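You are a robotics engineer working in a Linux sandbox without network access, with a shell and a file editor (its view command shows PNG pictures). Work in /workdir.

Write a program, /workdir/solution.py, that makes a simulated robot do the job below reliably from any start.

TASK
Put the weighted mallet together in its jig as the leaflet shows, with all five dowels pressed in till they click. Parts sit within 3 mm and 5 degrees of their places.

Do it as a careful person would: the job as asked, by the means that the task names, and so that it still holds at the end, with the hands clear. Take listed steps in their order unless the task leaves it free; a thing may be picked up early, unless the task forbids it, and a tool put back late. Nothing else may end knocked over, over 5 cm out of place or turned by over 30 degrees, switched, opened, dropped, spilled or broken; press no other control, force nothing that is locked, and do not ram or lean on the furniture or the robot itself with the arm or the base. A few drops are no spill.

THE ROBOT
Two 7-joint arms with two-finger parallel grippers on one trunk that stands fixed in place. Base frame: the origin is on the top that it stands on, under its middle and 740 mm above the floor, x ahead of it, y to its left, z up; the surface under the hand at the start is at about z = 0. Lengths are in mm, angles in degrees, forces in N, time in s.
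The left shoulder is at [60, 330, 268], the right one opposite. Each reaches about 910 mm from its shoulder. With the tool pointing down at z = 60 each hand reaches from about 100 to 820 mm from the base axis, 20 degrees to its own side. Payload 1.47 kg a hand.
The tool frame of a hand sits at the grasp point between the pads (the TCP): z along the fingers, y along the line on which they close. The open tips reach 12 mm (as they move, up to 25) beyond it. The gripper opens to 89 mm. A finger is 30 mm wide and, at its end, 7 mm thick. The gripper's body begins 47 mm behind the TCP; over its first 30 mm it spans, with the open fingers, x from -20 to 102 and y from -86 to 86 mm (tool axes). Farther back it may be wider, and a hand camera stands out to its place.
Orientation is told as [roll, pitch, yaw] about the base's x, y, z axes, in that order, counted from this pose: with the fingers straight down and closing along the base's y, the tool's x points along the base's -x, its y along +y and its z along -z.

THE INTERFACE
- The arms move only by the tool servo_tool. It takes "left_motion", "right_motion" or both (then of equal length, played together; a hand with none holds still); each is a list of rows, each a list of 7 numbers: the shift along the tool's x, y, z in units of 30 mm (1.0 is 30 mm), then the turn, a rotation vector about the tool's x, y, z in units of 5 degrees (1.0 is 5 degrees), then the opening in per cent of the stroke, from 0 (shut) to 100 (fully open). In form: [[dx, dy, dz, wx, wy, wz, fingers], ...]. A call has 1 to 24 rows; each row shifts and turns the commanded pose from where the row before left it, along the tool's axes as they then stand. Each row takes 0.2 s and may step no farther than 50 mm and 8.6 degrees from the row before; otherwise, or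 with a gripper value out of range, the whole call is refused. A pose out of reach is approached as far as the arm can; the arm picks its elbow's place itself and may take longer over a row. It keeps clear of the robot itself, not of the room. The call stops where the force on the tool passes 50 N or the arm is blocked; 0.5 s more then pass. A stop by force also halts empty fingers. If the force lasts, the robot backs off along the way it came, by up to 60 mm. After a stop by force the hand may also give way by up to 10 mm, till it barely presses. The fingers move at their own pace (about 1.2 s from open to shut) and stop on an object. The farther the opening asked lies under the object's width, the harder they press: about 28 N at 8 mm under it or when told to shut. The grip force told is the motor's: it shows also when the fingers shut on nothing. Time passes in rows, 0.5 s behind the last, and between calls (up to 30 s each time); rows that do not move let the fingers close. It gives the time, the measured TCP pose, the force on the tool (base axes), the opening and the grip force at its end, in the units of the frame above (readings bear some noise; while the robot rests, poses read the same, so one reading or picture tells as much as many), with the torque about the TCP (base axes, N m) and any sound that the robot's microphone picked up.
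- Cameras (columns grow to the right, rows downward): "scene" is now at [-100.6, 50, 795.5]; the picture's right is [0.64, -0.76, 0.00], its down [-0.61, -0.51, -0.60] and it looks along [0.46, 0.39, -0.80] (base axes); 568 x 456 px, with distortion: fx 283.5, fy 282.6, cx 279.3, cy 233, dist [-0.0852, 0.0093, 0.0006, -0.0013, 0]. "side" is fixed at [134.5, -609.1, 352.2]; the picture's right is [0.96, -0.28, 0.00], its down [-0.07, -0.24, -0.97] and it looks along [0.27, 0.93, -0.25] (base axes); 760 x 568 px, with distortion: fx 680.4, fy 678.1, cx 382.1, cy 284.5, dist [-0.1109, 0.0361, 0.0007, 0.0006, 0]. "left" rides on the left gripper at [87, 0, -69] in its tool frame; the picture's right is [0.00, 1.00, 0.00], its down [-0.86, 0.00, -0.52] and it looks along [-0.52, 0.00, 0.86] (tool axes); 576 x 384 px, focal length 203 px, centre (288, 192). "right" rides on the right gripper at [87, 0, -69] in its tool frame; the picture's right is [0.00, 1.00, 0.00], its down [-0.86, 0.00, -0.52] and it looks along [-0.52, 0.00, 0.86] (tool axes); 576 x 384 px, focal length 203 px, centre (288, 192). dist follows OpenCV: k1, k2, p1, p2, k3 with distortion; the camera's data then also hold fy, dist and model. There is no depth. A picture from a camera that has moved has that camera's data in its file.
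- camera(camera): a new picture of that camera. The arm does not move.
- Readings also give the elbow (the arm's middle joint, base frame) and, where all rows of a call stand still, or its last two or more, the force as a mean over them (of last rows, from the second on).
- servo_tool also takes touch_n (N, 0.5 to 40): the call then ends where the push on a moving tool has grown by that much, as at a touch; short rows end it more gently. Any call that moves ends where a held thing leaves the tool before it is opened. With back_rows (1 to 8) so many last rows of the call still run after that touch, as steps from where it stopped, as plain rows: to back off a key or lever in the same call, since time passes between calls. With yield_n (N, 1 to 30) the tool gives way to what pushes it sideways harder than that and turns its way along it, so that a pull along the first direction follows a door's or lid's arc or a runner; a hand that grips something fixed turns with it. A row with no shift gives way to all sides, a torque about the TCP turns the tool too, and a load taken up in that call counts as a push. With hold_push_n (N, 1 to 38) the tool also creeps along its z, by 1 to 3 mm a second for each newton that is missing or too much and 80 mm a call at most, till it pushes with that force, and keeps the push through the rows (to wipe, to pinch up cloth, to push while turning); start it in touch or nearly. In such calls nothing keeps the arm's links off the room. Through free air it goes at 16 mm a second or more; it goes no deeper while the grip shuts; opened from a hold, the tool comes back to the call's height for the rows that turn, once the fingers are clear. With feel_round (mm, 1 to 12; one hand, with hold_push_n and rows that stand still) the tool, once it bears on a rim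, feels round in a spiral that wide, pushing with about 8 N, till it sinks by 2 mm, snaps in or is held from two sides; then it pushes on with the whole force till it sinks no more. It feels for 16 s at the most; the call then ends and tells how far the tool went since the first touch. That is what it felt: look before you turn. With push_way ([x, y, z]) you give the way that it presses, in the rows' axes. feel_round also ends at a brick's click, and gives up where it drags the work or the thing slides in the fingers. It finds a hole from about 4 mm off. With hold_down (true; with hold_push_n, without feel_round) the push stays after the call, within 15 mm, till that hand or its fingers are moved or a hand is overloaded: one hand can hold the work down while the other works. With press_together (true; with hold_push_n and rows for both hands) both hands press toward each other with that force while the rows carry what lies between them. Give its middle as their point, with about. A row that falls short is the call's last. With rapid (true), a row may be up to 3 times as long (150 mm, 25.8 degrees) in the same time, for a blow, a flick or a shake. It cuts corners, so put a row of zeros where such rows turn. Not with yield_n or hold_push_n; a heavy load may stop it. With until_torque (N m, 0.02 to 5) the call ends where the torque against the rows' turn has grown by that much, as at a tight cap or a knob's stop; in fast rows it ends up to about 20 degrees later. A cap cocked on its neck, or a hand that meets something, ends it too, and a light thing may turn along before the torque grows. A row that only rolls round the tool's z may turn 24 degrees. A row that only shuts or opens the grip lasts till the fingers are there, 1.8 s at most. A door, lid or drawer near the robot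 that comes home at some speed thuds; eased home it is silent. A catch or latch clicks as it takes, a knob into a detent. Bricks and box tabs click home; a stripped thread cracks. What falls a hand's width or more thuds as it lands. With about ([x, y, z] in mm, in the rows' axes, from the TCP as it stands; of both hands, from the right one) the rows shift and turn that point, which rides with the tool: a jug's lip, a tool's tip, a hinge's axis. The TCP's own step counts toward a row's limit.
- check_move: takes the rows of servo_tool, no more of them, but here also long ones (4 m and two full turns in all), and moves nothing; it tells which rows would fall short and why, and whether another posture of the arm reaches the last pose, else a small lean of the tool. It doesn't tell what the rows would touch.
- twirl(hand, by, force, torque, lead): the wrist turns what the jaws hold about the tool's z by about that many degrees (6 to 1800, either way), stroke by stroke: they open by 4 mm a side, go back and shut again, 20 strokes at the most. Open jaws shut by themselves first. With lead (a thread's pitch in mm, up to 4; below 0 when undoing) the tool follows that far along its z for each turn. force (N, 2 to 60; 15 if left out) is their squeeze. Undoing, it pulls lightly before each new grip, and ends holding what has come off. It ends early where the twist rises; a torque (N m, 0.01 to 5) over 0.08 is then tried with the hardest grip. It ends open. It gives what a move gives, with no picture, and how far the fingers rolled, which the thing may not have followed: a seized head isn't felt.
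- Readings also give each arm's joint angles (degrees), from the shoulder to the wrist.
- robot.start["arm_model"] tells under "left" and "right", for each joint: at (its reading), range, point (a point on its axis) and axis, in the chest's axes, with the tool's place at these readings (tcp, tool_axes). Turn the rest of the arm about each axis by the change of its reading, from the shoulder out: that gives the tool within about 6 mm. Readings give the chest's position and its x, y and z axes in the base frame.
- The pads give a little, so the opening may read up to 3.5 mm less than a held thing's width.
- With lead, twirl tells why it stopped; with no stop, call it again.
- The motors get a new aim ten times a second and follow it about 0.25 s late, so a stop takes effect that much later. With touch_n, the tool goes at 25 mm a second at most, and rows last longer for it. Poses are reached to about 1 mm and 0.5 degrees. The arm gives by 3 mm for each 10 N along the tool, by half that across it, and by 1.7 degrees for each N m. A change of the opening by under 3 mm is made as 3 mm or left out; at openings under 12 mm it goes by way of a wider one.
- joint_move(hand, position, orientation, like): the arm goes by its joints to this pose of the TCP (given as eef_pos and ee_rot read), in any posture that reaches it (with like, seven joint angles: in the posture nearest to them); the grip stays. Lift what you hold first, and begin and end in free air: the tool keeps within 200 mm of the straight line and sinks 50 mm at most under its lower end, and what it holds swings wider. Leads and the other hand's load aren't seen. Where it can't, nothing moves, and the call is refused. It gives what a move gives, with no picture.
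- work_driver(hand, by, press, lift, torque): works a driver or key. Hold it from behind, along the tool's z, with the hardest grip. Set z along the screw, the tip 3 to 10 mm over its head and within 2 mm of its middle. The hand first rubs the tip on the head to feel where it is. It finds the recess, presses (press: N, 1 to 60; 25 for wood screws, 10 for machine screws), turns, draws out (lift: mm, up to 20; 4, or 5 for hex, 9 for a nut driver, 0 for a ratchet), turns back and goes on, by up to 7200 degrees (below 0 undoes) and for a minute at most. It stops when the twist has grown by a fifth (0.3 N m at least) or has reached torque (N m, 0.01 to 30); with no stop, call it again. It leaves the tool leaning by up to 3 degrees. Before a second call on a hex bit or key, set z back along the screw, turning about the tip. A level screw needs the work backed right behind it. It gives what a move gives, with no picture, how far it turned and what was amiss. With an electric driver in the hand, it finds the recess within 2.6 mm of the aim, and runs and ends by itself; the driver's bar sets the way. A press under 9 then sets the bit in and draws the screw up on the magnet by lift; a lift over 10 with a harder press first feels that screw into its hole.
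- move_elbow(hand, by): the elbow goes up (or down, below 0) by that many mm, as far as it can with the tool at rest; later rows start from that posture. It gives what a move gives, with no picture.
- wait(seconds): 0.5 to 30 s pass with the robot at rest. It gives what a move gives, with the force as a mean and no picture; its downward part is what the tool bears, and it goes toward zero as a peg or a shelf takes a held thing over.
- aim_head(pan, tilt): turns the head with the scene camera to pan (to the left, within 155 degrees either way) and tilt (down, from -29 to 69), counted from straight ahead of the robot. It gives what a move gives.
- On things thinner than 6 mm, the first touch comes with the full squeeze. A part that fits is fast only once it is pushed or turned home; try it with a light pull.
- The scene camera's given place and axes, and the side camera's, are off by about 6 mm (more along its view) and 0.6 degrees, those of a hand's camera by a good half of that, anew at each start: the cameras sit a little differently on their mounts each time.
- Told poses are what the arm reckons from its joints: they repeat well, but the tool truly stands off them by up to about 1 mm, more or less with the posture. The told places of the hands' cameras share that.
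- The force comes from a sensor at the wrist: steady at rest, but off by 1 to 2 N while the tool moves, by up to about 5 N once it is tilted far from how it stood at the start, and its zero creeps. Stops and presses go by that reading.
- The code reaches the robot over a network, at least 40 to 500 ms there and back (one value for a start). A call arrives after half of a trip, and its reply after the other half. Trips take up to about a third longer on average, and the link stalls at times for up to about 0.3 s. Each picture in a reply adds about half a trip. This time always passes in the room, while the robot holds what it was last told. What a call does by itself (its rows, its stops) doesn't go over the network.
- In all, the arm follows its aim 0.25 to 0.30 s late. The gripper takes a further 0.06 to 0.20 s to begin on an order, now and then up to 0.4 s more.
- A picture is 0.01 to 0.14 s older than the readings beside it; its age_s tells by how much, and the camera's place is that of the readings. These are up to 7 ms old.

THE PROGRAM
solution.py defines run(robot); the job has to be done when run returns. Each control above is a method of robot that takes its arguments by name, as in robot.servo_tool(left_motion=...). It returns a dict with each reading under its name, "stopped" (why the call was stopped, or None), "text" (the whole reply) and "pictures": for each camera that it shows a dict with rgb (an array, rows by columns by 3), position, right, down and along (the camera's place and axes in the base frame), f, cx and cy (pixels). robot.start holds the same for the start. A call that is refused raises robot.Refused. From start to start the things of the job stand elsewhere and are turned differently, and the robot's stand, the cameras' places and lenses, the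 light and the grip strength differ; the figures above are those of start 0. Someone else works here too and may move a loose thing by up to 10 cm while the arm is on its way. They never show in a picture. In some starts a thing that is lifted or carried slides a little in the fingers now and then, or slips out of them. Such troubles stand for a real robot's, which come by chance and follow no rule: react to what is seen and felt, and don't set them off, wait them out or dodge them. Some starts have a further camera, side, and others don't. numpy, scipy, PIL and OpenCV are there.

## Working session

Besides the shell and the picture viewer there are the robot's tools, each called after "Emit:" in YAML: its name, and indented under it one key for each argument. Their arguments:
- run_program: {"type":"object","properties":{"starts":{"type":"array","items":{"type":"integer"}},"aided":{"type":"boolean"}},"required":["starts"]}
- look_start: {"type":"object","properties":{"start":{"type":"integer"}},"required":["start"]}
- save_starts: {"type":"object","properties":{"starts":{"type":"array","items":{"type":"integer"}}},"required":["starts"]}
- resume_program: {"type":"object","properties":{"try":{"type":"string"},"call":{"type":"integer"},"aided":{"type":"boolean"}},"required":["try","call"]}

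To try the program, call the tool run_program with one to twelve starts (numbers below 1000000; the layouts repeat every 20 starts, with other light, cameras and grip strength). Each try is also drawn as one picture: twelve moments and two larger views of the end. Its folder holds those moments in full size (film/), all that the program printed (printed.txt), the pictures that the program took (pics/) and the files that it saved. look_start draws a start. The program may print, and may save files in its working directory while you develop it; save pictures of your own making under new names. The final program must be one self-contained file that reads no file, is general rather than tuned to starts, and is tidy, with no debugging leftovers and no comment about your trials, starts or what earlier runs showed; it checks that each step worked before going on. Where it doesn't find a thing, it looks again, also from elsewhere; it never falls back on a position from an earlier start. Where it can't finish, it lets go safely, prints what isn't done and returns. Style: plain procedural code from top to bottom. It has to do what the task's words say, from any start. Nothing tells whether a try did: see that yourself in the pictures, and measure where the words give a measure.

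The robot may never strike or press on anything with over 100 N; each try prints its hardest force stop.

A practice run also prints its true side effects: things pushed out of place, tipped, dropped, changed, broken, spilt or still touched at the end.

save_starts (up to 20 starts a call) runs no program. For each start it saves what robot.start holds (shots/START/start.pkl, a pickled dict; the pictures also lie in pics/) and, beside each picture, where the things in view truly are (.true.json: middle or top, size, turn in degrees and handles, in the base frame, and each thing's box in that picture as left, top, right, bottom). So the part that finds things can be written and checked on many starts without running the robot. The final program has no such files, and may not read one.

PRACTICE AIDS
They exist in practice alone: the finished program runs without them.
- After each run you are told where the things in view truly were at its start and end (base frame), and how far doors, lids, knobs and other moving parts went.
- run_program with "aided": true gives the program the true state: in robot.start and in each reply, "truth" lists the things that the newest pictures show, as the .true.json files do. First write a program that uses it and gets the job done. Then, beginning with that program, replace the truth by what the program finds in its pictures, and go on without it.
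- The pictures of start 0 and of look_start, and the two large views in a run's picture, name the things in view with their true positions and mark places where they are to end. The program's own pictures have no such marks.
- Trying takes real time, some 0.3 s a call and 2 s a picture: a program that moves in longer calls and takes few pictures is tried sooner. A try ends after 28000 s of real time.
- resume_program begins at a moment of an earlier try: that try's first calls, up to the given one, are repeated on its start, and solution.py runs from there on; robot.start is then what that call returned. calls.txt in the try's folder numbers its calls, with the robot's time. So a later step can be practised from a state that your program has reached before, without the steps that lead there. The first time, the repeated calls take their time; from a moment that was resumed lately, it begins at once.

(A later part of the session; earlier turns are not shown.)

```bash
cd /workdir; ls; wc -l src/*.py; cat src/p1.py
```

```text
P0.pkl
__pycache__
armshape.py
ba.py
ba2.py
ba3.py
base.py
col.py
dev.py
ed.py
ex1.py
ex2.py
ex3.py
ex4.py
kin0.py
lay.py
mk.sh
nominal.py
pics
pr.sh
runs
sh.py
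shots
show.sh
solution.py
src
start0
starts.txt
t1.py
t2.py
t3.py
t4.py
tools.py
v
  366 src/p1.py
  466 src/p2.py
  208 src/p3.py
  414 src/p4.py
   90 src/tail.py
    1 src/x_loud.py
 1545 total
"""Puts the weighted mallet together in its jig.

The left hand assembles; the right hand only fetches what the left cannot reach. Parts are
found and measured by fitting their edges in the pictures of the hand cameras.
Poses are 4x4 matrices in the base frame, lengths are in mm and angles in degrees.
"""
import itertools
import math

import cv2
import numpy as np
from scipy import fft, ndimage
from scipy.sparse.csgraph import dijkstra
from scipy.spatial import ConvexHull
from scipy.spatial.transform import Rotation

# ---------------------------------------------------------------- The kit and the room

DOWEL_HOLES = [(-19.5, 41), (-19.5, -41), (0, 0), (19.5, 41), (19.5, -41)]
RACK_HOLES = [(-72, 22), (-36, -22), (0, 22), (36, -22), (72, 22)]
CHEEK = dict(boxes=[(-29, 29, -65, 65, 0, 18)], holes=[(x, y, 5.2) for x, y in DOWEL_HOLES],
             period=180, grips=[(0, 58, 0)])

# A thing's frame lies in its underside and is turned as the thing sits in the jig.
# boxes: x0, x1, y0, y1, z0, z1; holes: x, y, radius, in the top of the first box;
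# period: the turn that leaves it the same; turns: how a fixture may stand; grips: closing axis, width, x of the best hold;
# hue: log(red / green) and log(green / blue) against the table's, and their spreads.
KINDS = {
    'jig': dict(boxes=[(-225, 48, -85, 85, 0, 16), (-210, -185, 17.5, 40, 16, 32), (-210, -185, -40, -17.5, 16, 32)],
                holes=[(x, y, 3.7) for x in (-213, 39) for y in (-75, 75)], pocket=(30, 66),
                turns=(-15, 15), hue=(0.14, 0.29, 0.08, 0.1)),
    'rack': dict(boxes=[(-88, 88, -36, 36, 0, 20)], holes=[(x, y, 5.5) for x, y in RACK_HOLES],
                 turns=(-15, 15), hue=(0.18, 0.29, 0.08, 0.1)),
    'marked cheek': dict(CHEEK, hue=(0.25, 0.18, 0.1, 0.08)),
    'red cheek': dict(CHEEK, hue=(0.66, 0.2, 0.18, 0.12)),
    'handle': dict(boxes=[(-35.5, 35.5, -16, 16, 0, 22), (-224, -35.5, -16, 16, 0, 22)], holes=[(0, 0, 5.5)],
                   bevels=[0, 5], period=360, grips=[(1, 32, -88)], hue=(0.11, 0.27, 0.08, 0.1)),
    'block': dict(boxes=[(-29, 29, -24, 24, 0, 22)], holes=[(-19.5, 0, 5.5), (0, 0, 10.5), (19.5, 0, 5.5)],
                  period=180, grips=[(0, 58, 0), (1, 48, 0)], hue=(0.11, 0.28, 0.08, 0.1)),
    'weight': dict(boxes=[(-10, 10, -10, 10, 0, 21)], radius=10, chamfer=1.0, holes=[(0, 0, 9.4)],
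                   hue=(0.19, 0.8, 0.12, 0.26)),
    'dowel': dict(boxes=[(-5, 5, -5, 5, 0, 54)], radius=5, chamfer=1.5, hue=(0.24, 0.36, 0.09, 0.11)),
    'leaflet': dict(boxes=[(0, 150, -215, 215, 0, 330)]),
    'wall': dict(boxes=[(-1500, 1500, 0, 300, -100, 1500)]),
    'column': dict(boxes=[(-52, 52, -52, 52, 0, 200), (-64, 64, -64, 64, 0, 16)], radius=52),
    'trunk': dict(boxes=[(-45, 45, -45, 45, 0, 900)], radius=45),
}
LEAFLET_LEAN = 36
LOOSE_PARTS = ['marked cheek', 'red cheek', 'handle', 'block', 'block', 'weight', 'weight']

# The leaflet's steps: the part, its x and y in the jig, and the heights of its underside
# when seated, where it first meets the work, and where the fingers let it go.
STEPS = ([('marked cheek', 0, 0, 8, 16, 12)]
         + [('dowel', x, y, 12, 26, 17) for x, y in DOWEL_HOLES]
         + [('handle', 0, 0, 26, 66, 26)]
         + [('block', 0, y, 26, 66, 26) for y in (41, -41)]
         + [('weight', 0, y, 26, 48, 40) for y in (41, -41)]
         + [('red cheek', 0, 0, 48, 66, 48)])

SHOULDERS = {'left': np.array([60.0, 330.0, 268.0]), 'right': np.array([60.0, -330.0, 268.0])}
STROKE = 88.7
CARRY_HEIGHT = 82
CLUTTER_HEIGHT = 45
SURE = 0.3

robot_state = {}
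things = []
chance = np.random.default_rng(0)


class Trouble(Exception):
    """Something did not go as it should; the step can be tried again."""


class Refusal(Trouble):
    """The robot would not do what it was asked; nothing has moved."""


# ---------------------------------------------------------------- Geometry

def shift(x=0.0, y=0.0, z=0.0):
    pose = np.eye(4)
    pose[:3, 3] = x, y, z
    return pose


def turn(x=0.0, y=0.0, z=0.0):
    """The pose that turns by this rotation vector."""
    pose = np.eye(4)
    pose[:3, :3] = cv2.Rodrigues(np.radians([x, y, z]))[0]
    return pose


def inverse(pose):
    back = np.eye(4)
    back[:3, :3] = pose[:3, :3].T
    back[:3, 3] = -pose[:3, 3] @ pose[:3, :3]
    return back


def carried(pose, points):
    return np.asarray(points, float) @ pose[:3, :3].T + pose[:3, 3]


def unit(vectors):
    return vectors / (np.linalg.norm(vectors, axis=-1, keepdims=True) + 1e-12)


def angle_between(a, b):
    return math.degrees(math.acos(np.clip(unit(np.asarray(a, float)) @ unit(np.asarray(b, float)), -1, 1)))


def turn_between(a, b):
    """The rotation vector from pose a to pose b, in the axes of a."""
    return Rotation.from_matrix(a[:3, :3].T @ b[:3, :3]).as_rotvec(degrees=True)


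def tilt_of(pose):
    return angle_between(pose[:3, 2], (0, 0, 1))


def heading_of(vector):
    return math.degrees(math.atan2(vector[1], vector[0]))


FINGERS_DOWN = turn(y=180)


def pointing_down(heading):
    """The fingers straight down, with the camera on the side of this heading."""
    return turn(z=heading + 180) @ FINGERS_DOWN


def box_corners(box):
    return np.array(list(itertools.product(box[0:2], box[2:4], box[4:6])), float)


def box_skin(box, spacing):
    """Points all over the faces of a box."""
    ticks = [np.linspace(a, b, max(2, math.ceil((b - a) / spacing) + 1)) for a, b in zip(box[0::2], box[1::2])]
    points = np.array(list(itertools.product(*ticks)))
    return points[(np.isclose(points, box[0::2]) | np.isclose(points, box[1::2])).any(1)]


def is_round(thing):
    return 'radius' in KINDS[thing['kind']]


def body_corners(kind):
    """The corners of each convex body of a kind."""
    spec = KINDS[kind]
    if 'radius' in spec:
        radius, chamfer, height = spec['radius'], spec['chamfer'], spec['boxes'][0][5]
        rings = [(radius - chamfer, 0), (radius, chamfer), (radius, height - chamfer), (radius - chamfer, height)]
        angles = np.radians(np.arange(0, 360, 18))
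        return [np.array([(r * math.cos(a), r * math.sin(a), z) for r, z in rings for a in angles])]
    bodies = []
    for box, bevel in itertools.zip_longest(spec['boxes'], spec.get('bevels', []), fillvalue=0):
        narrow = np.add(box, (0, 0, bevel, -bevel, 0, 0))
        low = np.add(box, (0, 0, 0, 0, bevel, -bevel))
        bodies.append(np.unique(np.vstack([box_corners(narrow), box_corners(low)]), axis=0))
    return bodies


def edge_samples(a, b, normal_a, normal_b):
    count = max(1, round(np.linalg.norm(b - a) / 5))
    return [np.r_[a + (b - a) * (i + 0.5) / count, unit(b - a), normal_a, normal_b] for i in range(count)]


def model_edges(kind):
    """Rows of points on a kind's edges: place, direction, and the normals of the two faces."""
    spec, rows = KINDS[kind], []
    for corners in body_corners(kind):
        hull = ConvexHull(corners)
        normals = hull.equations[:, :3]
        for i, neighbours in enumerate(hull.neighbors):
            for j in neighbours:
                if j > i and normals[i] @ normals[j] < 0.999:
                    a, b = corners[np.intersect1d(hull.simplices[i], hull.simplices[j])]
                    rows += edge_samples(a, b, normals[i], normals[j])
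    top, up, down = spec['boxes'][0][5], (0, 0, 1), (0, 0, -1)
    for x, y, radius in spec.get('holes', []):
        for a in np.linspace(0, 2 * np.pi, 12 if radius < 8 else 20, endpoint=False):
            c, s = math.cos(a), math.sin(a)
            rows.append(np.r_[x + radius * c, y + radius * s, top, -s, c, 0, up, down])
    if 'pocket' in spec:
        x, y = spec['pocket']
        rim = np.array([(x, y, top), (-x, y, top), (-x, -y, top), (x, -y, top)], float)
        for a, b in zip(rim, np.roll(rim, 1, axis=0)):
            rows += edge_samples(a, b, up, down)
    return np.array(rows)


def prepare_models():
    for kind, spec in KINDS.items():
        if 'hue' in spec:
            spec['edges'] = model_edges(kind)
            spec['corners'] = np.vstack(body_corners(kind))
            spec['middle'] = (spec['corners'].min(0) + spec['corners'].max(0)) / 2
            spec['skin'] = np.vstack([box_skin(box, 10) for box in spec['boxes']])


def resting_pose(kind, stance):
    """The pose of a thing that is turned by stance and rests with its middle over the origin."""
    pose = stance @ shift(*-KINDS[kind]['middle'])
    return shift(z=-carried(pose, KINDS[kind]['corners'])[:, 2].min()) @ pose


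def middle_of(thing):
    return carried(thing['pose'], KINDS[thing['kind']]['middle'])


def foot_of(thing):
    return carried(thing['pose'], KINDS[thing['kind']]['corners'])[:, 2].min()


def all_of(kind):
    return [thing for thing in things if thing['kind'] == kind]


def others_than(*left_out):
    return [thing for thing in things if all(thing is not out for out in left_out) and not thing.get('lost')]


def solids_of(chosen):
    """The boxes of these things: frames that map points into them, half sizes, corner radii."""
    frames, halves, radii = [], [], []
    for thing in chosen:
        spec = KINDS[thing['kind']]
        for box in thing.get('boxes') or spec['boxes']:
            low, high = np.array(box[0::2], float), np.array(box[1::2], float)
            frames.append(inverse(thing['pose'] @ shift(*(low + high) / 2)))
            halves.append((high - low) / 2)
            radii.append(spec.get('radius', 0.0))
    return np.reshape(frames, (-1, 4, 4)), np.reshape(halves, (-1, 3)), np.array(radii, float)


def solid_distances(points, solids):
    """For each solid, the distances of the points from it."""
    frames, halves, radii = solids
    local = points @ frames[:, :3, :3].transpose(0, 2, 1) + frames[:, None, :3, 3]
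    out = np.abs(local) - halves[:, None]
    across = out[..., :2] + radii[:, None, None]
    sideways = np.linalg.norm(np.maximum(across, 0), axis=2) + np.minimum(across.max(2), 0) - radii[:, None]
    inside = np.minimum(np.maximum(sideways, out[..., 2]), 0)
    return np.hypot(np.maximum(sideways, 0), np.maximum(out[..., 2], 0)) + inside


def solids_near(solids, point, reach):
    near = solid_distances(np.array([point]), solids)[:, 0] < reach
    return tuple(part[near] for part in solids)


def clearances(points, solids):
    """How far each point is from the nearest solid or the table."""
    return np.vstack([solid_distances(points, solids), points[:, 2]]).min(0)


# ---------------------------------------------------------------- The shape and reach of the arms

def fingertip(gap):
    """How far the tips stand beyond the TCP at this opening."""
    return -29.9 + math.sqrt(55 ** 2 - ((gap - 17) / 2) ** 2)


def finger_boxes(gap, grow=0.0):
    """Pads, knuckles and links of both fingers, widened outward by grow."""
    tip, boxes = fingertip(gap), []
    for thickness, start, end in ((7.5, 0, 16), (13, 16, 37), (22, 37, 52), (42, 52, 110)):
        inner, outer = gap / 2, gap / 2 + thickness + grow
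        for y0, y1 in ((inner, outer), (-outer, -inner)):
            boxes.append((-15 - grow, 15 + grow, y0, y1, tip - end, tip - start))
    return boxes


def hand_points(gap, grow=0.0):
    """Points all over the gripper and its camera, in the tool frame."""
    known, key = robot_state['hand points'], (round(gap), grow)
    if key not in known:
        body = [(-24, 24, -56, 56, -80, -47), (-39, 39, -56, 56, -180, -80), (39, 103, -25, 25, -115, -66)]
        fingers = finger_boxes(gap, grow)
        known[key] = np.vstack([box_skin(box, 6) for box in fingers[:4]]
                               + [box_skin(box, 12) for box in fingers[4:6]]
                               + [box_skin(box, 22) for box in fingers[6:] + body])
    return known[key]


def forward(hand, joints):
    """The tool's pose at these joint angles, and a point and the axis of each joint."""
    model = robot_state['model'][hand]
    rotation, offset, points, axes = np.eye(3), np.array([0, 0, SHOULDERS[hand][2]]), [], []
    for point, axis, change in zip(model['point'], model['axis'], np.radians(joints - model['at'])):
        points.append(rotation @ point + offset)
        axes.append(rotation @ axis)
        rotation = rotation @ cv2.Rodrigues(axis * change)[0]
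        offset = points[-1] - rotation @ point
    tool = shift(*(rotation @ model['tcp'] + offset))
    tool[:3, :3] = rotation @ model['tool_axes'].T
    return tool, np.array(points), np.array(axes)


def solve_joints(hand, tool, seed):
    """Joint angles near the seed that give this pose with the seed's third joint, or None."""
    joints, free = np.array(seed, float), [0, 1, 3, 4, 5, 6]
    for _ in range(30):
        now, points, axes = forward(hand, joints)
        error = np.r_[(tool[:3, 3] - now[:3, 3]) / 300, cv2.Rodrigues(tool[:3, :3] @ now[:3, :3].T)[0][:, 0]]
        if np.abs(error).max() < 3e-4:
            joints = (joints + 180) % 360 - 180
            return joints if within_limits(hand, joints) else None
        jacobian = np.vstack([np.cross(axes, now[:3, 3] - points).T / 300, axes.T])[:, free]
        step = jacobian.T @ np.linalg.solve(jacobian @ jacobian.T + 1e-4 * np.eye(6), error)
        joints[free] += np.degrees(step) * min(1, 0.5 / np.abs(step).max())
    return None


def within_limits(hand, joints):
    low, high = robot_state['model'][hand]['range'].T
    return bool(np.all((joints > low + 2.5) & (joints < high - 2.5)))


def arm_balls(hand, joints):
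    """The tool's pose, and the centres and radii of balls that cover the arm from the shoulder on."""
    tool, points, axes = forward(hand, joints)
    shoulder, elbow, wrist = points[1] - 68 * axes[1], points[3] + 75 * axes[3], points[5]
    centres = [points[1], shoulder, *np.linspace(shoulder, points[2], 4)[1:], points[3],
               *np.linspace(elbow, wrist, 5), wrist - 60 * axes[5], points[6], points[6] + 60 * tool[:3, 2]]
    return tool, np.array(centres), np.array([58] * 5 + [55] * 3 + [48] * 4 + [45] * 2)


def obstacles_for(hand, *left_out):
    """The solids of all things and of the other arm."""
    other = 'right' if hand == 'left' else 'left'
    tool, centres, radii = arm_balls(other, joints_of(other))
    links = [dict(kind='trunk', pose=shift(*centre), boxes=[(-r, r) * 3]) for centre, r in zip(centres, radii)]
    gripper = dict(kind='wall', pose=tool, boxes=[(-40, 103, -88, 88, -180, 25)])
    return solids_of(others_than(*left_out) + links + [gripper])


def arm_clearance(hand, joints, solids):
    """How far the arm is from the solids, and its wrist from its own shoulder."""
    _, centres, radii = arm_balls(hand, joints)
    own = np.linalg.norm(centres[:3, None] - centres[None, -4:], axis=2) - radii[:3, None] - radii[None, -4:]
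    return min((clearances(centres[2:], solids) - radii[2:]).min(), own.min() + 15)


def posture_for(hand, tools, solids):
    """Joint angles for the last of these poses, in a posture that reaches all of them safely; or None."""
    reach = max(np.linalg.norm(carried(tool, (0, 0, -247)) - SHOULDERS[hand]) for tool in tools)
    if reach > 700:
        return None
    side = -1 if hand == 'left' else 1
    bearing = heading_of(carried(tools[0], (0, 0, -247)) - SHOULDERS[hand])
    roll = side * (bearing - heading_of(tools[0][:3, 1]) - 90)
    for swivel, flipped in [(0, 0), (20, 0), (-20, 0), (0, 1), (40, 0), (-40, 0), (25, 1), (-25, 1),
                            (60, 0), (-60, 0), (50, 1), (-50, 1), (80, 0), (-80, 0)]:
        joints = np.array([side * bearing - swivel, -10, swivel, 135, 0, 50, roll], float)
        if flipped:
            joints += (0, -10, 0, 20, 180, -90, 180)
        for tool in tools:
            joints = solve_joints(hand, tool, joints)
            if joints is None or arm_clearance(hand, joints, solids) < 25:
                break
        else:
            return joints
    return None
```

```bash
cd /workdir; cat src/p2.py
```

```text
# ---------------------------------------------------------------- Moving

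def reading(hand, name):
    return np.array(robot_state['reading'][f'{hand}_{name}'], float)


def joints_of(hand):
    return reading(hand, 'joint angles')


def gap_of(hand):
    return float(reading(hand, 'finger_gap'))


def tool_of(hand):
    tool = shift(*reading(hand, 'eef_pos'))
    tool[:3, :3] = Rotation.from_euler('xyz', reading(hand, 'ee_rot'), degrees=True).as_matrix()
    return tool @ FINGERS_DOWN


def load_of(hand):
    """What this hand holds: the thing, its pose in the tool frame and its width; or None."""
    return robot_state['load'].get(hand)


def call(control, **arguments):
    """Uses a control and keeps its readings; a held thing moves along, and its loss is a Trouble."""
    robot = robot_state['robot']
    try:
        reply = getattr(robot, control)(**arguments)
    except robot.Refused as refusal:
        raise Refusal(f'{control} was refused: {refusal}') from None
    robot_state['reading'] = reply
    robot_state['clicks'] += any(sound in str(reply.get('heard')) for sound in ('snap', 'click'))
    stopped = reply['stopped'] or ''
    for hand, load in list(robot_state['load'].items()):
        thing = load['thing']
        thing['pose'] = tool_of(hand) @ load['grip']
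        if 'left the tool' in stopped or abs(gap_of(hand) - load['width']) > 4:
            del robot_state['load'][hand]
            thing['lost'] = True
            robot_state['aim'][hand] = tool_of(hand)
            raise Trouble(f"the {thing['kind']} slipped out of the fingers")
    return stopped


def glide(hand, target, stride=20.0, touch=None):
    """Moves the tool along a straight line; says whether it was stopped on the way."""
    start = robot_state['aim'][hand]
    way, rotation = target[:3, 3] - start[:3, 3], turn_between(start, target)
    count = max(1, math.ceil(np.linalg.norm(way) / stride), math.ceil(np.linalg.norm(rotation) / 5))
    rows = [[*(way @ (start @ turn(*rotation * i / count))[:3, :3] / count / 30), *(rotation / count / 5),
             robot_state['opening'][hand]] for i in range(count)]
    robot_state['aim'][hand] = target
    for first in range(0, count, 24):
        options = {f'{hand}_motion': np.array(rows[first:first + 24]).tolist()}
        if touch:
            options['touch_n'] = touch
        stopped = call('servo_tool', **options)
        if stopped:
            aim = tool_of(hand)
            if "row's line" in stopped:
                share = (aim[:3, 3] - start[:3, 3]) @ way / (way @ way + 1e-9)
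                aim = shift(*way * share) @ start @ turn(*rotation * np.clip(share, 0, 1))
            robot_state['aim'][hand] = aim
            return True
    return False


def set_gap(hand, gap):
    robot_state['opening'][hand] = float(np.clip(100 * gap / STROKE, 0, 100))
    glide(hand, robot_state['aim'][hand])


def outline_of(hand):
    """Points on the hand and on what it holds, in the tool frame."""
    points, load = hand_points(gap_of(hand)), load_of(hand)
    return np.vstack([points, carried(load['grip'], KINDS[load['thing']['kind']]['skin'])]) if load else points


def surroundings(hand):
    return obstacles_for(hand, *[load['thing'] for load in robot_state['load'].values()])


def raised(tool, outline, height=CARRY_HEIGHT):
    """This pose, lifted till the lowest point of the outline is at least at that height."""
    return shift(z=max(0.0, height - carried(tool, outline)[:, 2].min())) @ tool


def rise(hand, height=CARRY_HEIGHT):
    aim = robot_state['aim'][hand]
    target = raised(aim, outline_of(hand), height)
    if target[2, 3] > aim[2, 3] + 2 and glide(hand, target):
        raise Trouble('the hand was stopped on its way up')


def room_left(hand, joints, outline, solids):
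    """The clearances of the arm and of the hand with its load, on the way through free air."""
    tool = forward(hand, joints)[0]
    points = carried(tool, outline)
    free = clearances(points, solids_near(solids, tool[:3, 3], 330)).min()
    return np.array([arm_clearance(hand, joints, solids), min(free, points[:, 2].min() - CLUTTER_HEIGHT)])


def route(hand, goal):
    """Joint angles to pass through, so that the arm gets to the goal clear of everything."""
    start, outline, solids = joints_of(hand), outline_of(hand), surroundings(hand)
    at_ends = np.minimum(room_left(hand, start, outline, solids), room_left(hand, goal, outline, solids))
    needed = np.minimum((25, 12), at_ends - 3)

    def clear(a, b):
        shares = np.linspace(0, 1, int(np.abs(b - a).max() / 2.5) + 3)[1:-1]
        return all((room_left(hand, a + (b - a) * share, outline, solids) >= needed).all()
                   for share in chance.permutation(shares))

    if clear(start, goal):
        return [goal]
    nodes = [start, goal]
    for spread in np.linspace(0.1, 1.5, 400):
        node = start + (goal - start) * chance.uniform(-0.1, 1.1) + chance.normal(0, spread, 7) * (25, 20, 25, 20, 20, 20, 0)
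        if (within_limits(hand, node) and forward(hand, node)[0][2, 2] < -0.4
                and (room_left(hand, node, outline, solids) >= (30, 15)).all()):
            nodes.append(node)
    nodes = np.array(nodes)
    lengths = np.linalg.norm((nodes[:, None] - nodes[None]) * (1, 1.5, 1, 1, 0.6, 0.6, 0.3), axis=2) + 25
    checked = set()
    for _ in range(600):
        before = dijkstra(lengths, indices=1, return_predecessors=True)[1]
        if before[0] < 0:
            break
        path = [0]
        while path[-1] != 1:
            path.append(before[path[-1]])
        for a, b in zip(path, path[1:]):
            if (a, b) not in checked and not clear(nodes[a], nodes[b]):
                lengths[a, b] = lengths[b, a] = np.inf
                break
            checked.add((a, b))
        else:
            return list(nodes[path[1:]])
    raise Trouble('there is no free way for the arm')


def swing(hand, joints, tool, halvings=2):
    """One move by the joints; if the robot sees no way for it, it is made in two halves."""
    angles = Rotation.from_matrix((tool @ FINGERS_DOWN)[:3, :3]).as_euler('xyz', degrees=True)
    try:
        stopped = call('joint_move', hand=hand, position=tool[:3, 3].tolist(), orientation=angles.tolist(),
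                       like=joints.tolist())
    except Refusal:
        if not halvings:
            raise
        halfway = (joints_of(hand) + joints) / 2
        swing(hand, halfway, forward(hand, halfway)[0], halvings - 1)
        swing(hand, joints, tool, halvings - 1)
        return
    robot_state['aim'][hand] = tool_of(hand) if stopped else tool
    if stopped:
        raise Trouble(f'the arm was stopped on its way: {stopped}')


def travel(hand, target, posture=None):
    """Takes the tool to a pose in free air."""
    rise(hand)
    if posture is None:
        posture = posture_for(hand, [target], surroundings(hand))
    if posture is None:
        raise Trouble('a place is out of reach')
    for joints in route(hand, posture)[:-1]:
        swing(hand, joints, forward(hand, joints)[0])
    swing(hand, posture, target)


def park(hand):
    """Takes the arm out of the other's way, with its camera looking ahead."""
    side = 1 if hand == 'left' else -1
    for x, y in ((320, 420), (340, 330), (330, 260)):
        target = shift(x, side * y, 320) @ turn(z=-35 * side) @ FINGERS_DOWN
        if np.linalg.norm(tool_of(hand)[:3, 3] - target[:3, 3]) < 5:
            return
        posture = posture_for(hand, [target], surroundings(hand))
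        if posture is not None:
            travel(hand, target, posture)
            return


def push_down(hand, lowest, force, at_rest):
    """Pushes straight down until a click, that height of the TCP or that force over the one at rest.

    Under load the arm also gives way sideways, which would tilt and wedge the work, so
    the aim is led against that, step by step.
    """
    line, clicks = tool_of(hand), robot_state['clicks']
    for _ in range(25):
        aim, now, push = robot_state['aim'][hand], tool_of(hand)[:3, 3], reading(hand, 'contact_force') - at_rest
        if now[2] <= lowest or push[2] > force or robot_state['clicks'] > clicks:
            break
        lead = (aim[:3, 3] - now + 0.12 * push)[:2] * (1 + 3 / max(push[2], 6))
        if glide(hand, shift(*line[:2, 3] + np.clip(lead, -9, 9) - aim[:2, 3], -1.5) @ aim):
            break
    glide(hand, shift(z=tool_of(hand)[2, 3] - line[2, 3]) @ line)


# ---------------------------------------------------------------- Seeing

NOMINAL_MOUNT = shift(86.7, 0, -69.5) @ turn(y=-31.14) @ turn(z=90)


def hues_of(rgb):
    """log(red / green), log(green / blue) and the log of the brightness at each pixel."""
    logs = np.log(cv2.GaussianBlur(rgb, (0, 0), 1.0) + 6)
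    return np.dstack([logs[..., 0] - logs[..., 1], logs[..., 1] - logs[..., 2], logs.mean(2)])


def grey_of(hues):
    """The hue that this camera gives the grey table."""
    pixels = hues[:220].reshape(-1, 3)
    pixels = pixels[pixels[:, 2] > np.percentile(pixels[:, 2], 15), :2]
    grey = np.array([0.04, 0.0])
    for reach in (0.2, 0.12, 0.07, 0.05):
        near = np.linalg.norm(pixels - grey, axis=1) < reach
        grey = np.median(pixels[near], axis=0) if near.any() else grey
    return np.r_[grey, 0].astype(np.float32)


def view_from(hand, picture):
    rgb = np.asarray(picture['rgb'], np.float32)
    hues = hues_of(rgb)
    red, green, blue = cv2.split(cv2.GaussianBlur(rgb, (0, 0), 1.0))
    shades = np.dstack([cv2.GaussianBlur(rgb.mean(2), (0, 0), 0.65), 1.3 * (red - green), 1.3 * (green - blue)])
    grey = robot_state['grey'].setdefault(hand, grey_of(hues))
    return dict(hand=hand, tool=tool_of(hand), gap=gap_of(hand), shades=shades, hues=hues - grey,
                focal=picture['f'], centre=np.array([picture['cx'], picture['cy']]) - 0.5)


def look(hand):
    call('wait', seconds=0.5)
    return view_from(hand, robot_state['robot'].camera(camera=hand)['pictures'][hand])


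def camera_of(view):
    return view['tool'] @ robot_state['mount'][view['hand']]


def project(view, points):
    """The pixels of these points, and their depths."""
    local = carried(inverse(camera_of(view)), points)
    depth = np.maximum(local[..., 2], 1.0)
    return local[..., :2] / depth[..., None] * view['focal'] + view['centre'], depth


def sample(image, pixels, interpolation=cv2.INTER_LINEAR):
    pixels = np.clip(pixels, -10, 1000).astype(np.float32)
    return cv2.remap(image, pixels[..., 0], pixels[..., 1], interpolation, borderMode=cv2.BORDER_REPLICATE)


def open_pixels(view):
    """1 where the picture shows neither its own border nor the gripper, else 0."""
    mask = np.zeros(view['shades'].shape[:2], np.float32)
    mask[4:-4, 4:-4] = 1
    for box in finger_boxes(view['gap']) + [(-40, 24, -56, 56, -75, -47)]:
        corners = box_corners(box)
        corners[:, 2] = np.maximum(corners[:, 2], -75)
        pixels = project(view, carried(view['tool'], corners))[0]
        cv2.fillConvexPoly(mask, cv2.convexHull(np.round(pixels).astype(np.int32)), 0)
    return mask


def in_sight(view, points, blockers):
    """Which of the points are in the picture and hidden neither by the gripper nor by these solids."""
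    if not len(points):
        return np.zeros(0, bool)
    frames, halves, _ = blockers
    eye = camera_of(view)[:3, 3]
    starts = (points + 2.5 * unit(eye - points)) @ frames[:, :3, :3].transpose(0, 2, 1) + frames[:, None, :3, 3]
    ways = (frames[:, :3, :3] @ eye + frames[:, :3, 3])[:, None] - starts
    ways = np.where(np.abs(ways) < 1e-9, 1e-9, ways)
    a, b = (halves[:, None] - starts) / ways, (-halves[:, None] - starts) / ways
    hidden = (np.maximum(np.minimum(a, b).max(2), 0) < np.minimum(np.maximum(a, b).min(2), 1)).any(0)
    pixels, depth = project(view, points)
    return ~hidden & (depth > 30) & (sample(open_pixels(view), pixels[None])[0] > 0.99)


def edges_facing(kind, pose, eye):
    """The places and directions of the edges that show from this point: outlines and sharp creases."""
    edges = KINDS[kind]['edges']
    toward = unit(carried(inverse(pose), eye) - edges[:, :3])
    a, b = (toward * edges[:, 6:9]).sum(1), (toward * edges[:, 9:12]).sum(1)
    sharp = (edges[:, 6:9] * edges[:, 9:12]).sum(1) < 0.3
    more, less = np.maximum(a, b), np.minimum(a, b)
    shown = np.where(sharp, (more > 0.12) & ((less < 0.02) | (less > 0.12)), (more > 1e-3) & (less <= 1e-3))
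    return carried(pose, edges[shown, :3]), edges[shown, 3:6] @ pose[:3, :3].T


def trace_edges(thing, view, width, blockers):
    """Looks for the thing's edges up to width pixels from where they should be.

    Gives the points in sight, their normals in the picture, the offsets found and how clear they are.
    """
    points, directions = edges_facing(thing['kind'], thing['pose'], camera_of(view)[:3, 3])
    seen = in_sight(view, points, blockers)
    if not seen.any():
        return np.zeros((0, 3)), np.zeros((0, 2)), np.zeros(0), np.zeros(0)
    points, directions = points[seen], directions[seen]
    pixels = project(view, points)[0]
    along = unit(project(view, points + 0.1 * directions)[0] - pixels)
    normals = along[:, ::-1] * (1, -1)
    steps = np.arange(-width - 1, width + 1.01, 0.5)
    lines = pixels[:, None] + steps[None, :, None] * normals[:, None]
    left, middle, right = (sample(view['shades'], lines + side * along[:, None], cv2.INTER_CUBIC) for side in (-1, 0, 1))
    mean = (left + middle + right) / 3
    across = np.linalg.norm(mean[:, 2:] - mean[:, :-2], axis=2)
    lengthwise = np.linalg.norm(right - left, axis=2)[:, 2:-2] / 2
    before, at, after, steps = across[:, :-2], across[:, 1:-1], across[:, 2:], steps[2:-2]
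    clear = at ** 2 / (at ** 2 + 4 * lengthwise ** 2 + 9) * ((at >= before) & (at > after))
    rows, best = np.arange(len(points)), (clear * at ** 0.3 * np.exp(-0.5 * (steps / width) ** 2)).argmax(1)
    before, at, after = before[rows, best], at[rows, best], after[rows, best]
    offsets = steps[best] + np.clip(0.25 * (before - after) / np.minimum(before - 2 * at + after, -1e-6), -0.3, 0.3)
    return points, normals, offsets, clear[rows, best]


def blockers_of(thing):
    return solids_near(solids_of(others_than(thing)), middle_of(thing), 300)


def fit(entries, views, widths=(6, 4, 2.5, 1.5, 1.5), mount=None, focus=None):
    """Moves things till their edges lie on those in the pictures.

    Each entry is a thing, the axes in which it may move, and how far it is likely to be off along and
    about them. With mount (six such figures) the camera's place on the hand is fitted too.
    With a focus, the edges near that point count most.
    """
    slack = np.concatenate([entry[2] for entry in entries] + [mount or (0,) * 6]) * np.tile(
        np.r_[1, 1, 1, np.radians([1, 1, 1])], len(entries) + 1)
    moved = np.zeros(len(slack))
    blockers = [blockers_of(entry[0]) for entry in entries]
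    for width in widths:
        rows, offsets, weights = [], [], []
        for (number, (thing, axes, _)), view in itertools.product(enumerate(entries), views):
            points, normals, found, clear = trace_edges(thing, view, width, blockers[number])
            camera = camera_of(view)
            local = carried(inverse(camera), points)
            slope = np.c_[normals, -(normals * local[:, :2]).sum(1) / local[:, 2]] * view['focal'] / local[:, 2:]
            in_world = slope @ camera[:3, :3].T
            block = np.zeros((len(points), len(slack)))
            block[:, 6 * number:6 * number + 6] = np.c_[in_world @ axes, np.cross(points - middle_of(thing), in_world) @ axes]
            block[:, -6:] = -np.c_[slope, np.cross(local, slope)]
            rows.append(block * slack)
            offsets.append(found)
            near = 1 / (1 + ((points - focus) ** 2).sum(1) / 60 ** 2) if focus is not None else 1
            weights.append(near * clear ** 2)
        rows, offsets, weights = np.vstack(rows), np.concatenate(offsets), np.concatenate(weights)
        step = np.zeros(len(slack))
        for scale in (1.0, 0.5, 0.3, 0.3):
            robust = 2 * weights / (1 + ((offsets - rows @ step) / (scale * width)) ** 2)
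            step = np.linalg.solve(rows.T @ (rows * robust[:, None]) + np.eye(len(slack)), rows.T @ (robust * offsets) - moved)
        moved += step
        step = (step * slack).reshape(-1, 6)
        for (thing, axes, _), change in zip(entries, step):
            middle = middle_of(thing)
            thing['pose'] = (shift(*middle + axes @ change[:3]) @ turn(*np.degrees(axes @ change[3:]))
                             @ shift(*-middle) @ thing['pose'])
        if mount:
            hand = views[0]['hand']
            robot_state['mount'][hand] = robot_state['mount'][hand] @ shift(*step[-1, :3]) @ turn(*np.degrees(step[-1, 3:]))


def flat(thing, reach, spin):
    """An entry for fit: the thing slides and turns on what it lies on."""
    still = is_round(thing) and abs(thing['pose'][2, 2]) > 0.9
    return thing, np.eye(3), (reach, reach, 0, 0, 0, 0 if still else spin)


def likeness(kind, hues):
    u, v, spread_u, spread_v = KINDS[kind]['hue']
    return np.exp(-0.5 * (((hues[..., 0] - u) / spread_u) ** 2 + ((hues[..., 1] - v) / spread_v) ** 2))


def with_known_edges(views):
    """The views, each with a mask of the edges that the known things account for."""
    marked = []
    for view in views:
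        mask = np.zeros(view['shades'].shape[:2], np.uint8)
        for thing in others_than():
            if 'edges' in KINDS[thing['kind']]:
                points, directions = edges_facing(thing['kind'], thing['pose'], camera_of(view)[:3, 3])
                seen = in_sight(view, points, blockers_of(thing))
                ends = project(view, np.stack([points - 2.5 * directions, points + 2.5 * directions], 1)[seen])[0]
                cv2.polylines(mask, list(np.round(ends).astype(np.int32)), False, 1, 4)
        marked.append(dict(view, known=mask.astype(np.float32)))
    return marked


def support(thing, views):
    """How well the pictures bear the thing out, by its edges and by its colour: each from 0 to 1."""
    blockers, middle = blockers_of(thing), middle_of(thing)
    edges, colours = np.array([0.0, 1e-9]), np.array([0.0, 1e-9])
    for view in views:
        weight = (200 / np.linalg.norm(camera_of(view)[:3, 3] - middle)) ** 3
        points, _, offsets, clear = trace_edges(thing, view, 2, blockers)
        if len(points):
            new = 1 - sample(view['known'], project(view, points)[0][None])[0] if 'known' in view else np.ones(len(points))
            edges += weight * np.array([(new * clear * np.exp(-0.5 * (offsets / 0.9) ** 2)).sum(), (0.4 + 0.6 * new).sum() + 3])
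            inner = np.vstack([points + unit(middle - points) * depth for depth in (3, 6)])
            alike = likeness(thing['kind'], sample(view['hues'], project(view, inner)[0][None])[0])
            colours += weight * np.array([alike.sum(), len(alike)])
    return edges[0] / edges[1], colours[0] / colours[1]


def plan_view(views, plane, reach, pitch):
    """For each view: its shades and hues on a square of this plane, how much each cell counts and which are new."""
    ticks = np.arange(-reach, reach + pitch, pitch)
    grid = np.dstack([*np.meshgrid(ticks, ticks, indexing='ij'), np.zeros((len(ticks),) * 2)])
    points = carried(plane, grid)
    for view in views:
        pixels, depth = project(view, points)
        toward = camera_of(view)[:3, 3] - points
        distance = np.linalg.norm(toward, axis=2)
        weight = (sample(open_pixels(view), pixels) > 0.99) * (depth > 30) * (
            200 * np.maximum(toward @ plane[:3, 2], 0) / distance ** 2) ** 2
        weight = cv2.erode(weight.astype(np.float32), np.ones((5, 5), np.uint8))
        new = 1 - sample(view['known'], pixels) if 'known' in view else 1
        yield sample(view['shades'], pixels), sample(view['hues'], pixels), weight, new


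def best_matches(field, pattern, spins, pitch, gain, count):
    """Slides and turns a pattern (x, y, value) over a field; gives scores with poses in the field's plane."""
    size = len(field)
    padded = fft.next_fast_len(size + int(np.abs(pattern[0]).max() * 1.1 / pitch))
    spectrum = fft.fft2(field.astype(np.complex64), (padded, padded))
    best, best_spin = np.full(field.shape, -1.0, np.float32), np.zeros(field.shape)
    for spin in spins:
        cells = np.round(pattern[0] @ turn(z=spin)[:2, :2].T / pitch).astype(int)
        kernel = np.zeros((padded, padded), np.complex64)
        twist = np.exp(2j * math.radians(spin)) if np.iscomplexobj(pattern[1]) else 1
        np.add.at(kernel, (cells[:, 0], cells[:, 1]), pattern[1] * twist / len(cells))
        score = fft.ifft2(spectrum * np.conj(fft.fft2(kernel)))[:size, :size].real * gain
        best_spin[score > best] = spin
        best = np.maximum(best, score)
    peaks = np.argwhere(best == ndimage.maximum_filter(best, int(12 / pitch) * 2 + 1))
    peaks = peaks[np.argsort(-best[peaks[:, 0], peaks[:, 1]])[:count]]
    return [(best[i, j], shift((i - size // 2) * pitch, (j - size // 2) * pitch) @ turn(z=best_spin[i, j])) for i, j in peaks]


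def search(kind, views, ground, stance, reach, count=4):
    """Scores and poses at which a thing of this kind, turned by stance, may rest on the ground plane."""
    spec = KINDS[kind]
    resting = resting_pose(kind, stance)
    points, directions = edges_facing(kind, resting, (0, 0, 1e6))
    height, size = np.median(points[:, 2]), np.linalg.norm(points[:, :2], axis=1).max()
    pitch = 1.5 if size < 50 else 2.0
    reach = pitch * math.ceil((reach + size) / pitch)
    edges, colour, total = 0, 0, 1e-6
    for shades, hues, weight, new in plan_view(views, ground @ shift(z=height), reach, pitch):
        slopes = (cv2.Sobel(shades, cv2.CV_32F, 0, 1) + 1j * cv2.Sobel(shades, cv2.CV_32F, 1, 0)) / 8
        edges = edges + weight * new * (slopes ** 2).sum(2) / ((np.abs(slopes) ** 2).sum(2) + 25)
        colour, total = colour + weight * likeness(kind, hues), total + weight
    gain = np.sqrt(cv2.GaussianBlur(colour / total, (0, 0), min(size, 35) / 2 / pitch))
    normals = (directions[:, 1] - 1j * directions[:, 0]) ** 2
    turns = spec.get('turns', (0, 1 if 'radius' in spec and tilt_of(stance) < 1 else 180))
    spins = np.arange(*turns, min(8, 200 / size))
    matches = best_matches(edges / total, (points[:, :2], normals), spins, pitch, gain, count)
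    flips = (0, 180) if spec.get('period') == 360 else (0,)
    return [(score, ground @ pose @ turn(z=flip) @ resting) for score, pose in matches for flip in flips if score > 0.12]
```

```bash
cd /workdir; cat src/p3.py
```

```text
# ---------------------------------------------------------------- Finding things

def overlap(thing):
    """How deep the thing would stick in the table or in what else is known to be there."""
    points = carried(thing['pose'], KINDS[thing['kind']]['corners' if is_round(thing) else 'skin'])
    points = np.vstack([points, (points + middle_of(thing)) / 2, middle_of(thing)])
    return -clearances(points, blockers_of(thing)).min()


def score_of(thing, views):
    edges, colour = support(thing, views)
    return edges * min(1.0, colour / 0.5)


def best_of(finds):
    return max([(0.0, None)] + finds, key=lambda find: find[0])


def finds_on(kind, views, ground, reach, stance=shift(), count=4):
    """Scores and measured poses at which a thing of this kind rests on the ground plane."""
    finds = []
    for _, pose in search(kind, views, ground, stance, reach, count):
        thing = dict(kind=kind, pose=pose)
        if -4 < overlap(thing) < 9:
            fit([flat(thing, 5, 5)], views)
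            finds.append((score_of(thing, views) * (overlap(thing) < 6), thing['pose']))
    return finds


def straight_edges(views, plane, reach, length, spin, count):
    """Scores and poses of straight lines along the plane's y, beyond which it gets brighter along x."""
    steps, total = 0, 1e-6
    for _, hues, weight, _ in plan_view(views, plane, reach, 3.0):
        slope = cv2.Sobel(cv2.GaussianBlur(hues[..., 2], (0, 0), 1.0), cv2.CV_32F, 0, 1) / 8
        steps, total = steps + weight * np.tanh(slope / 0.03), total + weight
    along = np.arange(-length / 2 - 45, length / 2 + 46, 3.0)
    pattern = np.c_[0 * along, along], np.where(np.abs(along) <= length / 2, 1.0, -0.5)
    matches = best_matches(steps / total, pattern, np.arange(-spin, spin + 0.1, 1.0), 3.0, 1.0, count)
    return [(score, plane @ pose) for score, pose in matches if score > 0.35]


def jig_pose():
    return all_of('jig')[0]['pose']


def find_fixtures(views):
    """Finds the jig and the rack of dowels; says whether both were found."""
    for kind in ('jig', 'rack'):
        if not all_of(kind):
            score, pose = best_of(finds_on(kind, views, shift(400, 150), 400))
            if score < 0.22:
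                return False
            things.append(dict(kind=kind, pose=pose, fixed=True))
    return True


def find_room(views):
    """Finds the wall on the jig's left and the leaflets that lean behind it."""
    things[:] = others_than(*all_of('wall'), *all_of('leaflet'))
    for _, pose in straight_edges(views, jig_pose() @ shift(0, 450) @ turn(z=-90), 249, 400, 2, 1):
        things.append(dict(kind='wall', pose=shift(y=pose[1, 3])))
    for _, pose in straight_edges(views, jig_pose() @ shift(100, -250), 600, 420, 9, 20):
        apart = all(np.linalg.norm(pose[:3, 3] - other['pose'][:3, 3]) > 430 for other in all_of('leaflet'))
        if apart and 60 < carried(inverse(jig_pose()), pose[:3, 3])[0] < 200:
            things.append(dict(kind='leaflet', pose=pose @ turn(y=LEAFLET_LEAN)))


def look_at(hand, point, distance, heading):
    """Takes the open hand to where its camera sees this point, and looks. Gives a list of one view, or of none."""
    solids, outline = surroundings(hand), hand_points(STROKE)
    bearing = heading_of(np.subtract(point[:2], SHOULDERS[hand][:2]))
    options = itertools.product((0, -15, 15, -30, 30, -45), (0, 30, -30, 60, -60), (0, 50, 100))
    for lean, swing, farther in sorted(options, key=lambda option: np.abs(option) @ (2, 1, 0.7)):
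        tool = (shift(*point) @ turn(z=bearing) @ turn(y=lean) @ shift(z=distance + farther)
                @ pointing_down(heading + swing - bearing))
        points = carried(tool, outline)
        if points[:, 2].min() > CARRY_HEIGHT and clearances(points, solids).min() > 25:
            posture = posture_for(hand, [tool], solids)
            if posture is not None:
                try:
                    travel(hand, tool, posture)
                except Refusal:
                    continue
                return [look(hand)]
    return []


def looks_round(hand, point, distance, headings=(70, 0, -70)):
    return [view for heading in headings for view in look_at(hand, point, distance, heading)]


def overview(places=((-280, -260), (-40, -290), (-40, 230), (-280, 200)), heading=0):
    """Views of the table all round the jig."""
    return [view for x, y in places for view in look_at('left', carried(jig_pose(), (x, y, 0)), 240, heading)]


def calibrate(hand):
    """Measures where the camera sits on the hand, by the fixtures seen from three sides; gives the views."""
    views = looks_round(hand, carried(jig_pose(), (-70, -60, 0)), 170, (90, 0, -90))
    if not views:
        raise Trouble('the jig cannot be looked at')
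    reach = 5 if not robot_state['calibrated'] else 0
    entries = [flat(thing, reach, reach / 3) for thing in all_of('jig') + all_of('rack')]
    for widths in ((12, 9, 6, 4), (4, 2.5, 1.5, 1.5)):
        fit(entries, views, widths, mount=(3, 3, 4, 0.4, 0.4, 0.4))
    robot_state['calibrated'].add(hand)
    return views


def register(view, focus):
    """Corrects the view's tool pose by what it shows of the fixtures and the work round this point."""
    hand = view['hand']
    mount = robot_state['mount'][hand]
    entries = [flat(thing, 0, 0) for thing in others_than() if thing.get('fixed')]
    fit(entries, [view], (3, 2, 1.5), mount=(0.6, 0.6, 0.6, 0.1, 0.1, 0.1), focus=focus)
    view['tool'] = camera_of(view) @ inverse(mount)
    robot_state['mount'][hand] = mount
    return view


def survey():
    """Finds the fixtures, the room and the loose parts."""
    views = [view_from(hand, robot_state['robot'].start['pictures'][hand]) for hand in SHOULDERS]
    for way in ((-60, -40, 70), (-40, -60, 30), (0, 120, 0), None):
        if find_fixtures(views):
            break
        if way is None:
            raise Trouble('the jig and the rack were not found')
        glide('left', shift(*way) @ robot_state['aim']['left'])
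        views.append(look('left'))
    find_room(views)
    park('right')
    far_views, views = views, calibrate('left')
    things.extend(dict(kind='dowel', pose=all_of('rack')[0]['pose'] @ shift(x, y, 4)) for x, y in RACK_HOLES)
    views += overview()
    find_room(views + far_views[1:2])
    middle = jig_pose() @ shift(-90, -30)
    for kind in LOOSE_PARTS:
        score, pose = best_of(finds_on(kind, views, middle, 430))
        things.append(dict(kind=kind, pose=pose if score > SURE else middle, lost=score <= SURE))
        if score > SURE:
            robot_state['spots'].append(middle_of(things[-1]) * (1, 1, 0))


def confirm(part, view):
    """Measures a part where it is thought to be, or finds it on the table close by; says whether it was seen."""
    x, y, _ = middle_of(part)
    part['lost'] = True
    again = dict(kind=part['kind'], pose=part['pose'])
    fit([flat(again, 3, 3)], [view])
    finds = [(score_of(again, [view]) + 0.04, again['pose'])] + finds_on(part['kind'], with_known_edges([view]), shift(x, y), 130)
    score, pose = best_of(finds)
    if score > SURE:
        part.update(pose=pose, lost=False)
    return not part['lost']


def stances_of(kind):
    """The ways in which a part may lie on something level."""
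    if 'radius' in KINDS[kind]:
        return [shift(), turn(y=90)]
    return [shift(), turn(x=90), turn(y=90)] if kind == 'block' else [shift()]


def finds_anyhow(kind, views, centre, reach):
    """Scores and poses at which a part may lie within reach of the centre, on the table or on other things."""
    near = [thing for thing in others_than() if thing.get('fixed') and np.linalg.norm(middle_of(thing) - centre) < reach + 150]
    tops = {round(carried(thing['pose'], (0, 0, KINDS[thing['kind']]['boxes'][0][5]))[2] / 2) * 2 for thing in near}
    finds = []
    for stance in stances_of(kind):
        finds += finds_on(kind, views, shift(*centre), reach, stance, 6)
        for top in tops:
            finds += finds_on(kind, views, shift(*centre[:2], top), min(reach, 220), stance, 8)
    return sorted(finds, key=lambda find: -find[0])


def settled(kind, pose, views):
    """The score and pose of a part near this pose that may lean in any way."""
    thing = dict(kind=kind, pose=pose)
    axes, spin = (pose[:3, :3], 0) if is_round(thing) else (np.eye(3), 10)
    for widths in ((10, 7, 5, 3), (3, 2, 1.5)):
        fit([(thing, axes, (6, 6, 6, 10, 10, spin))], views, widths)
    return score_of(thing, views) * (overlap(thing) < 6), thing['pose']


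def seek(part):
    """Finds a part that is not where it was thought to be, however it has come to lie."""
    kind, centre = part['kind'], middle_of(part) * (1, 1, 0)
    views = looks_round('left', centre, 150)
    for reach in (150, 430, 430):
        if reach > 150:
            centre = carried(jig_pose(), (-90, -30, 0))
            views += overview(((-280, -260), (-40, -290), (-60, 0), (-40, 230), (-280, 200), (-330, -30)),
                              chance.uniform(-90, 90))
        views = with_known_edges(views)
        finds = finds_anyhow(kind, views, centre, reach)[:5]
        for score, pose in sorted([settled(kind, pose, views) for _, pose in finds] + finds, key=lambda find: -find[0])[:2]:
            if score < SURE / 2:
                break
            close = with_known_edges(looks_round('left', carried(pose, KINDS[kind]['middle']), 115))
            views += close
            score, pose = settled(kind, pose, close or views)
            if score > SURE:
                part.update(pose=pose, lost=False)
                return
    raise Trouble(f'the {kind} was not found')
```

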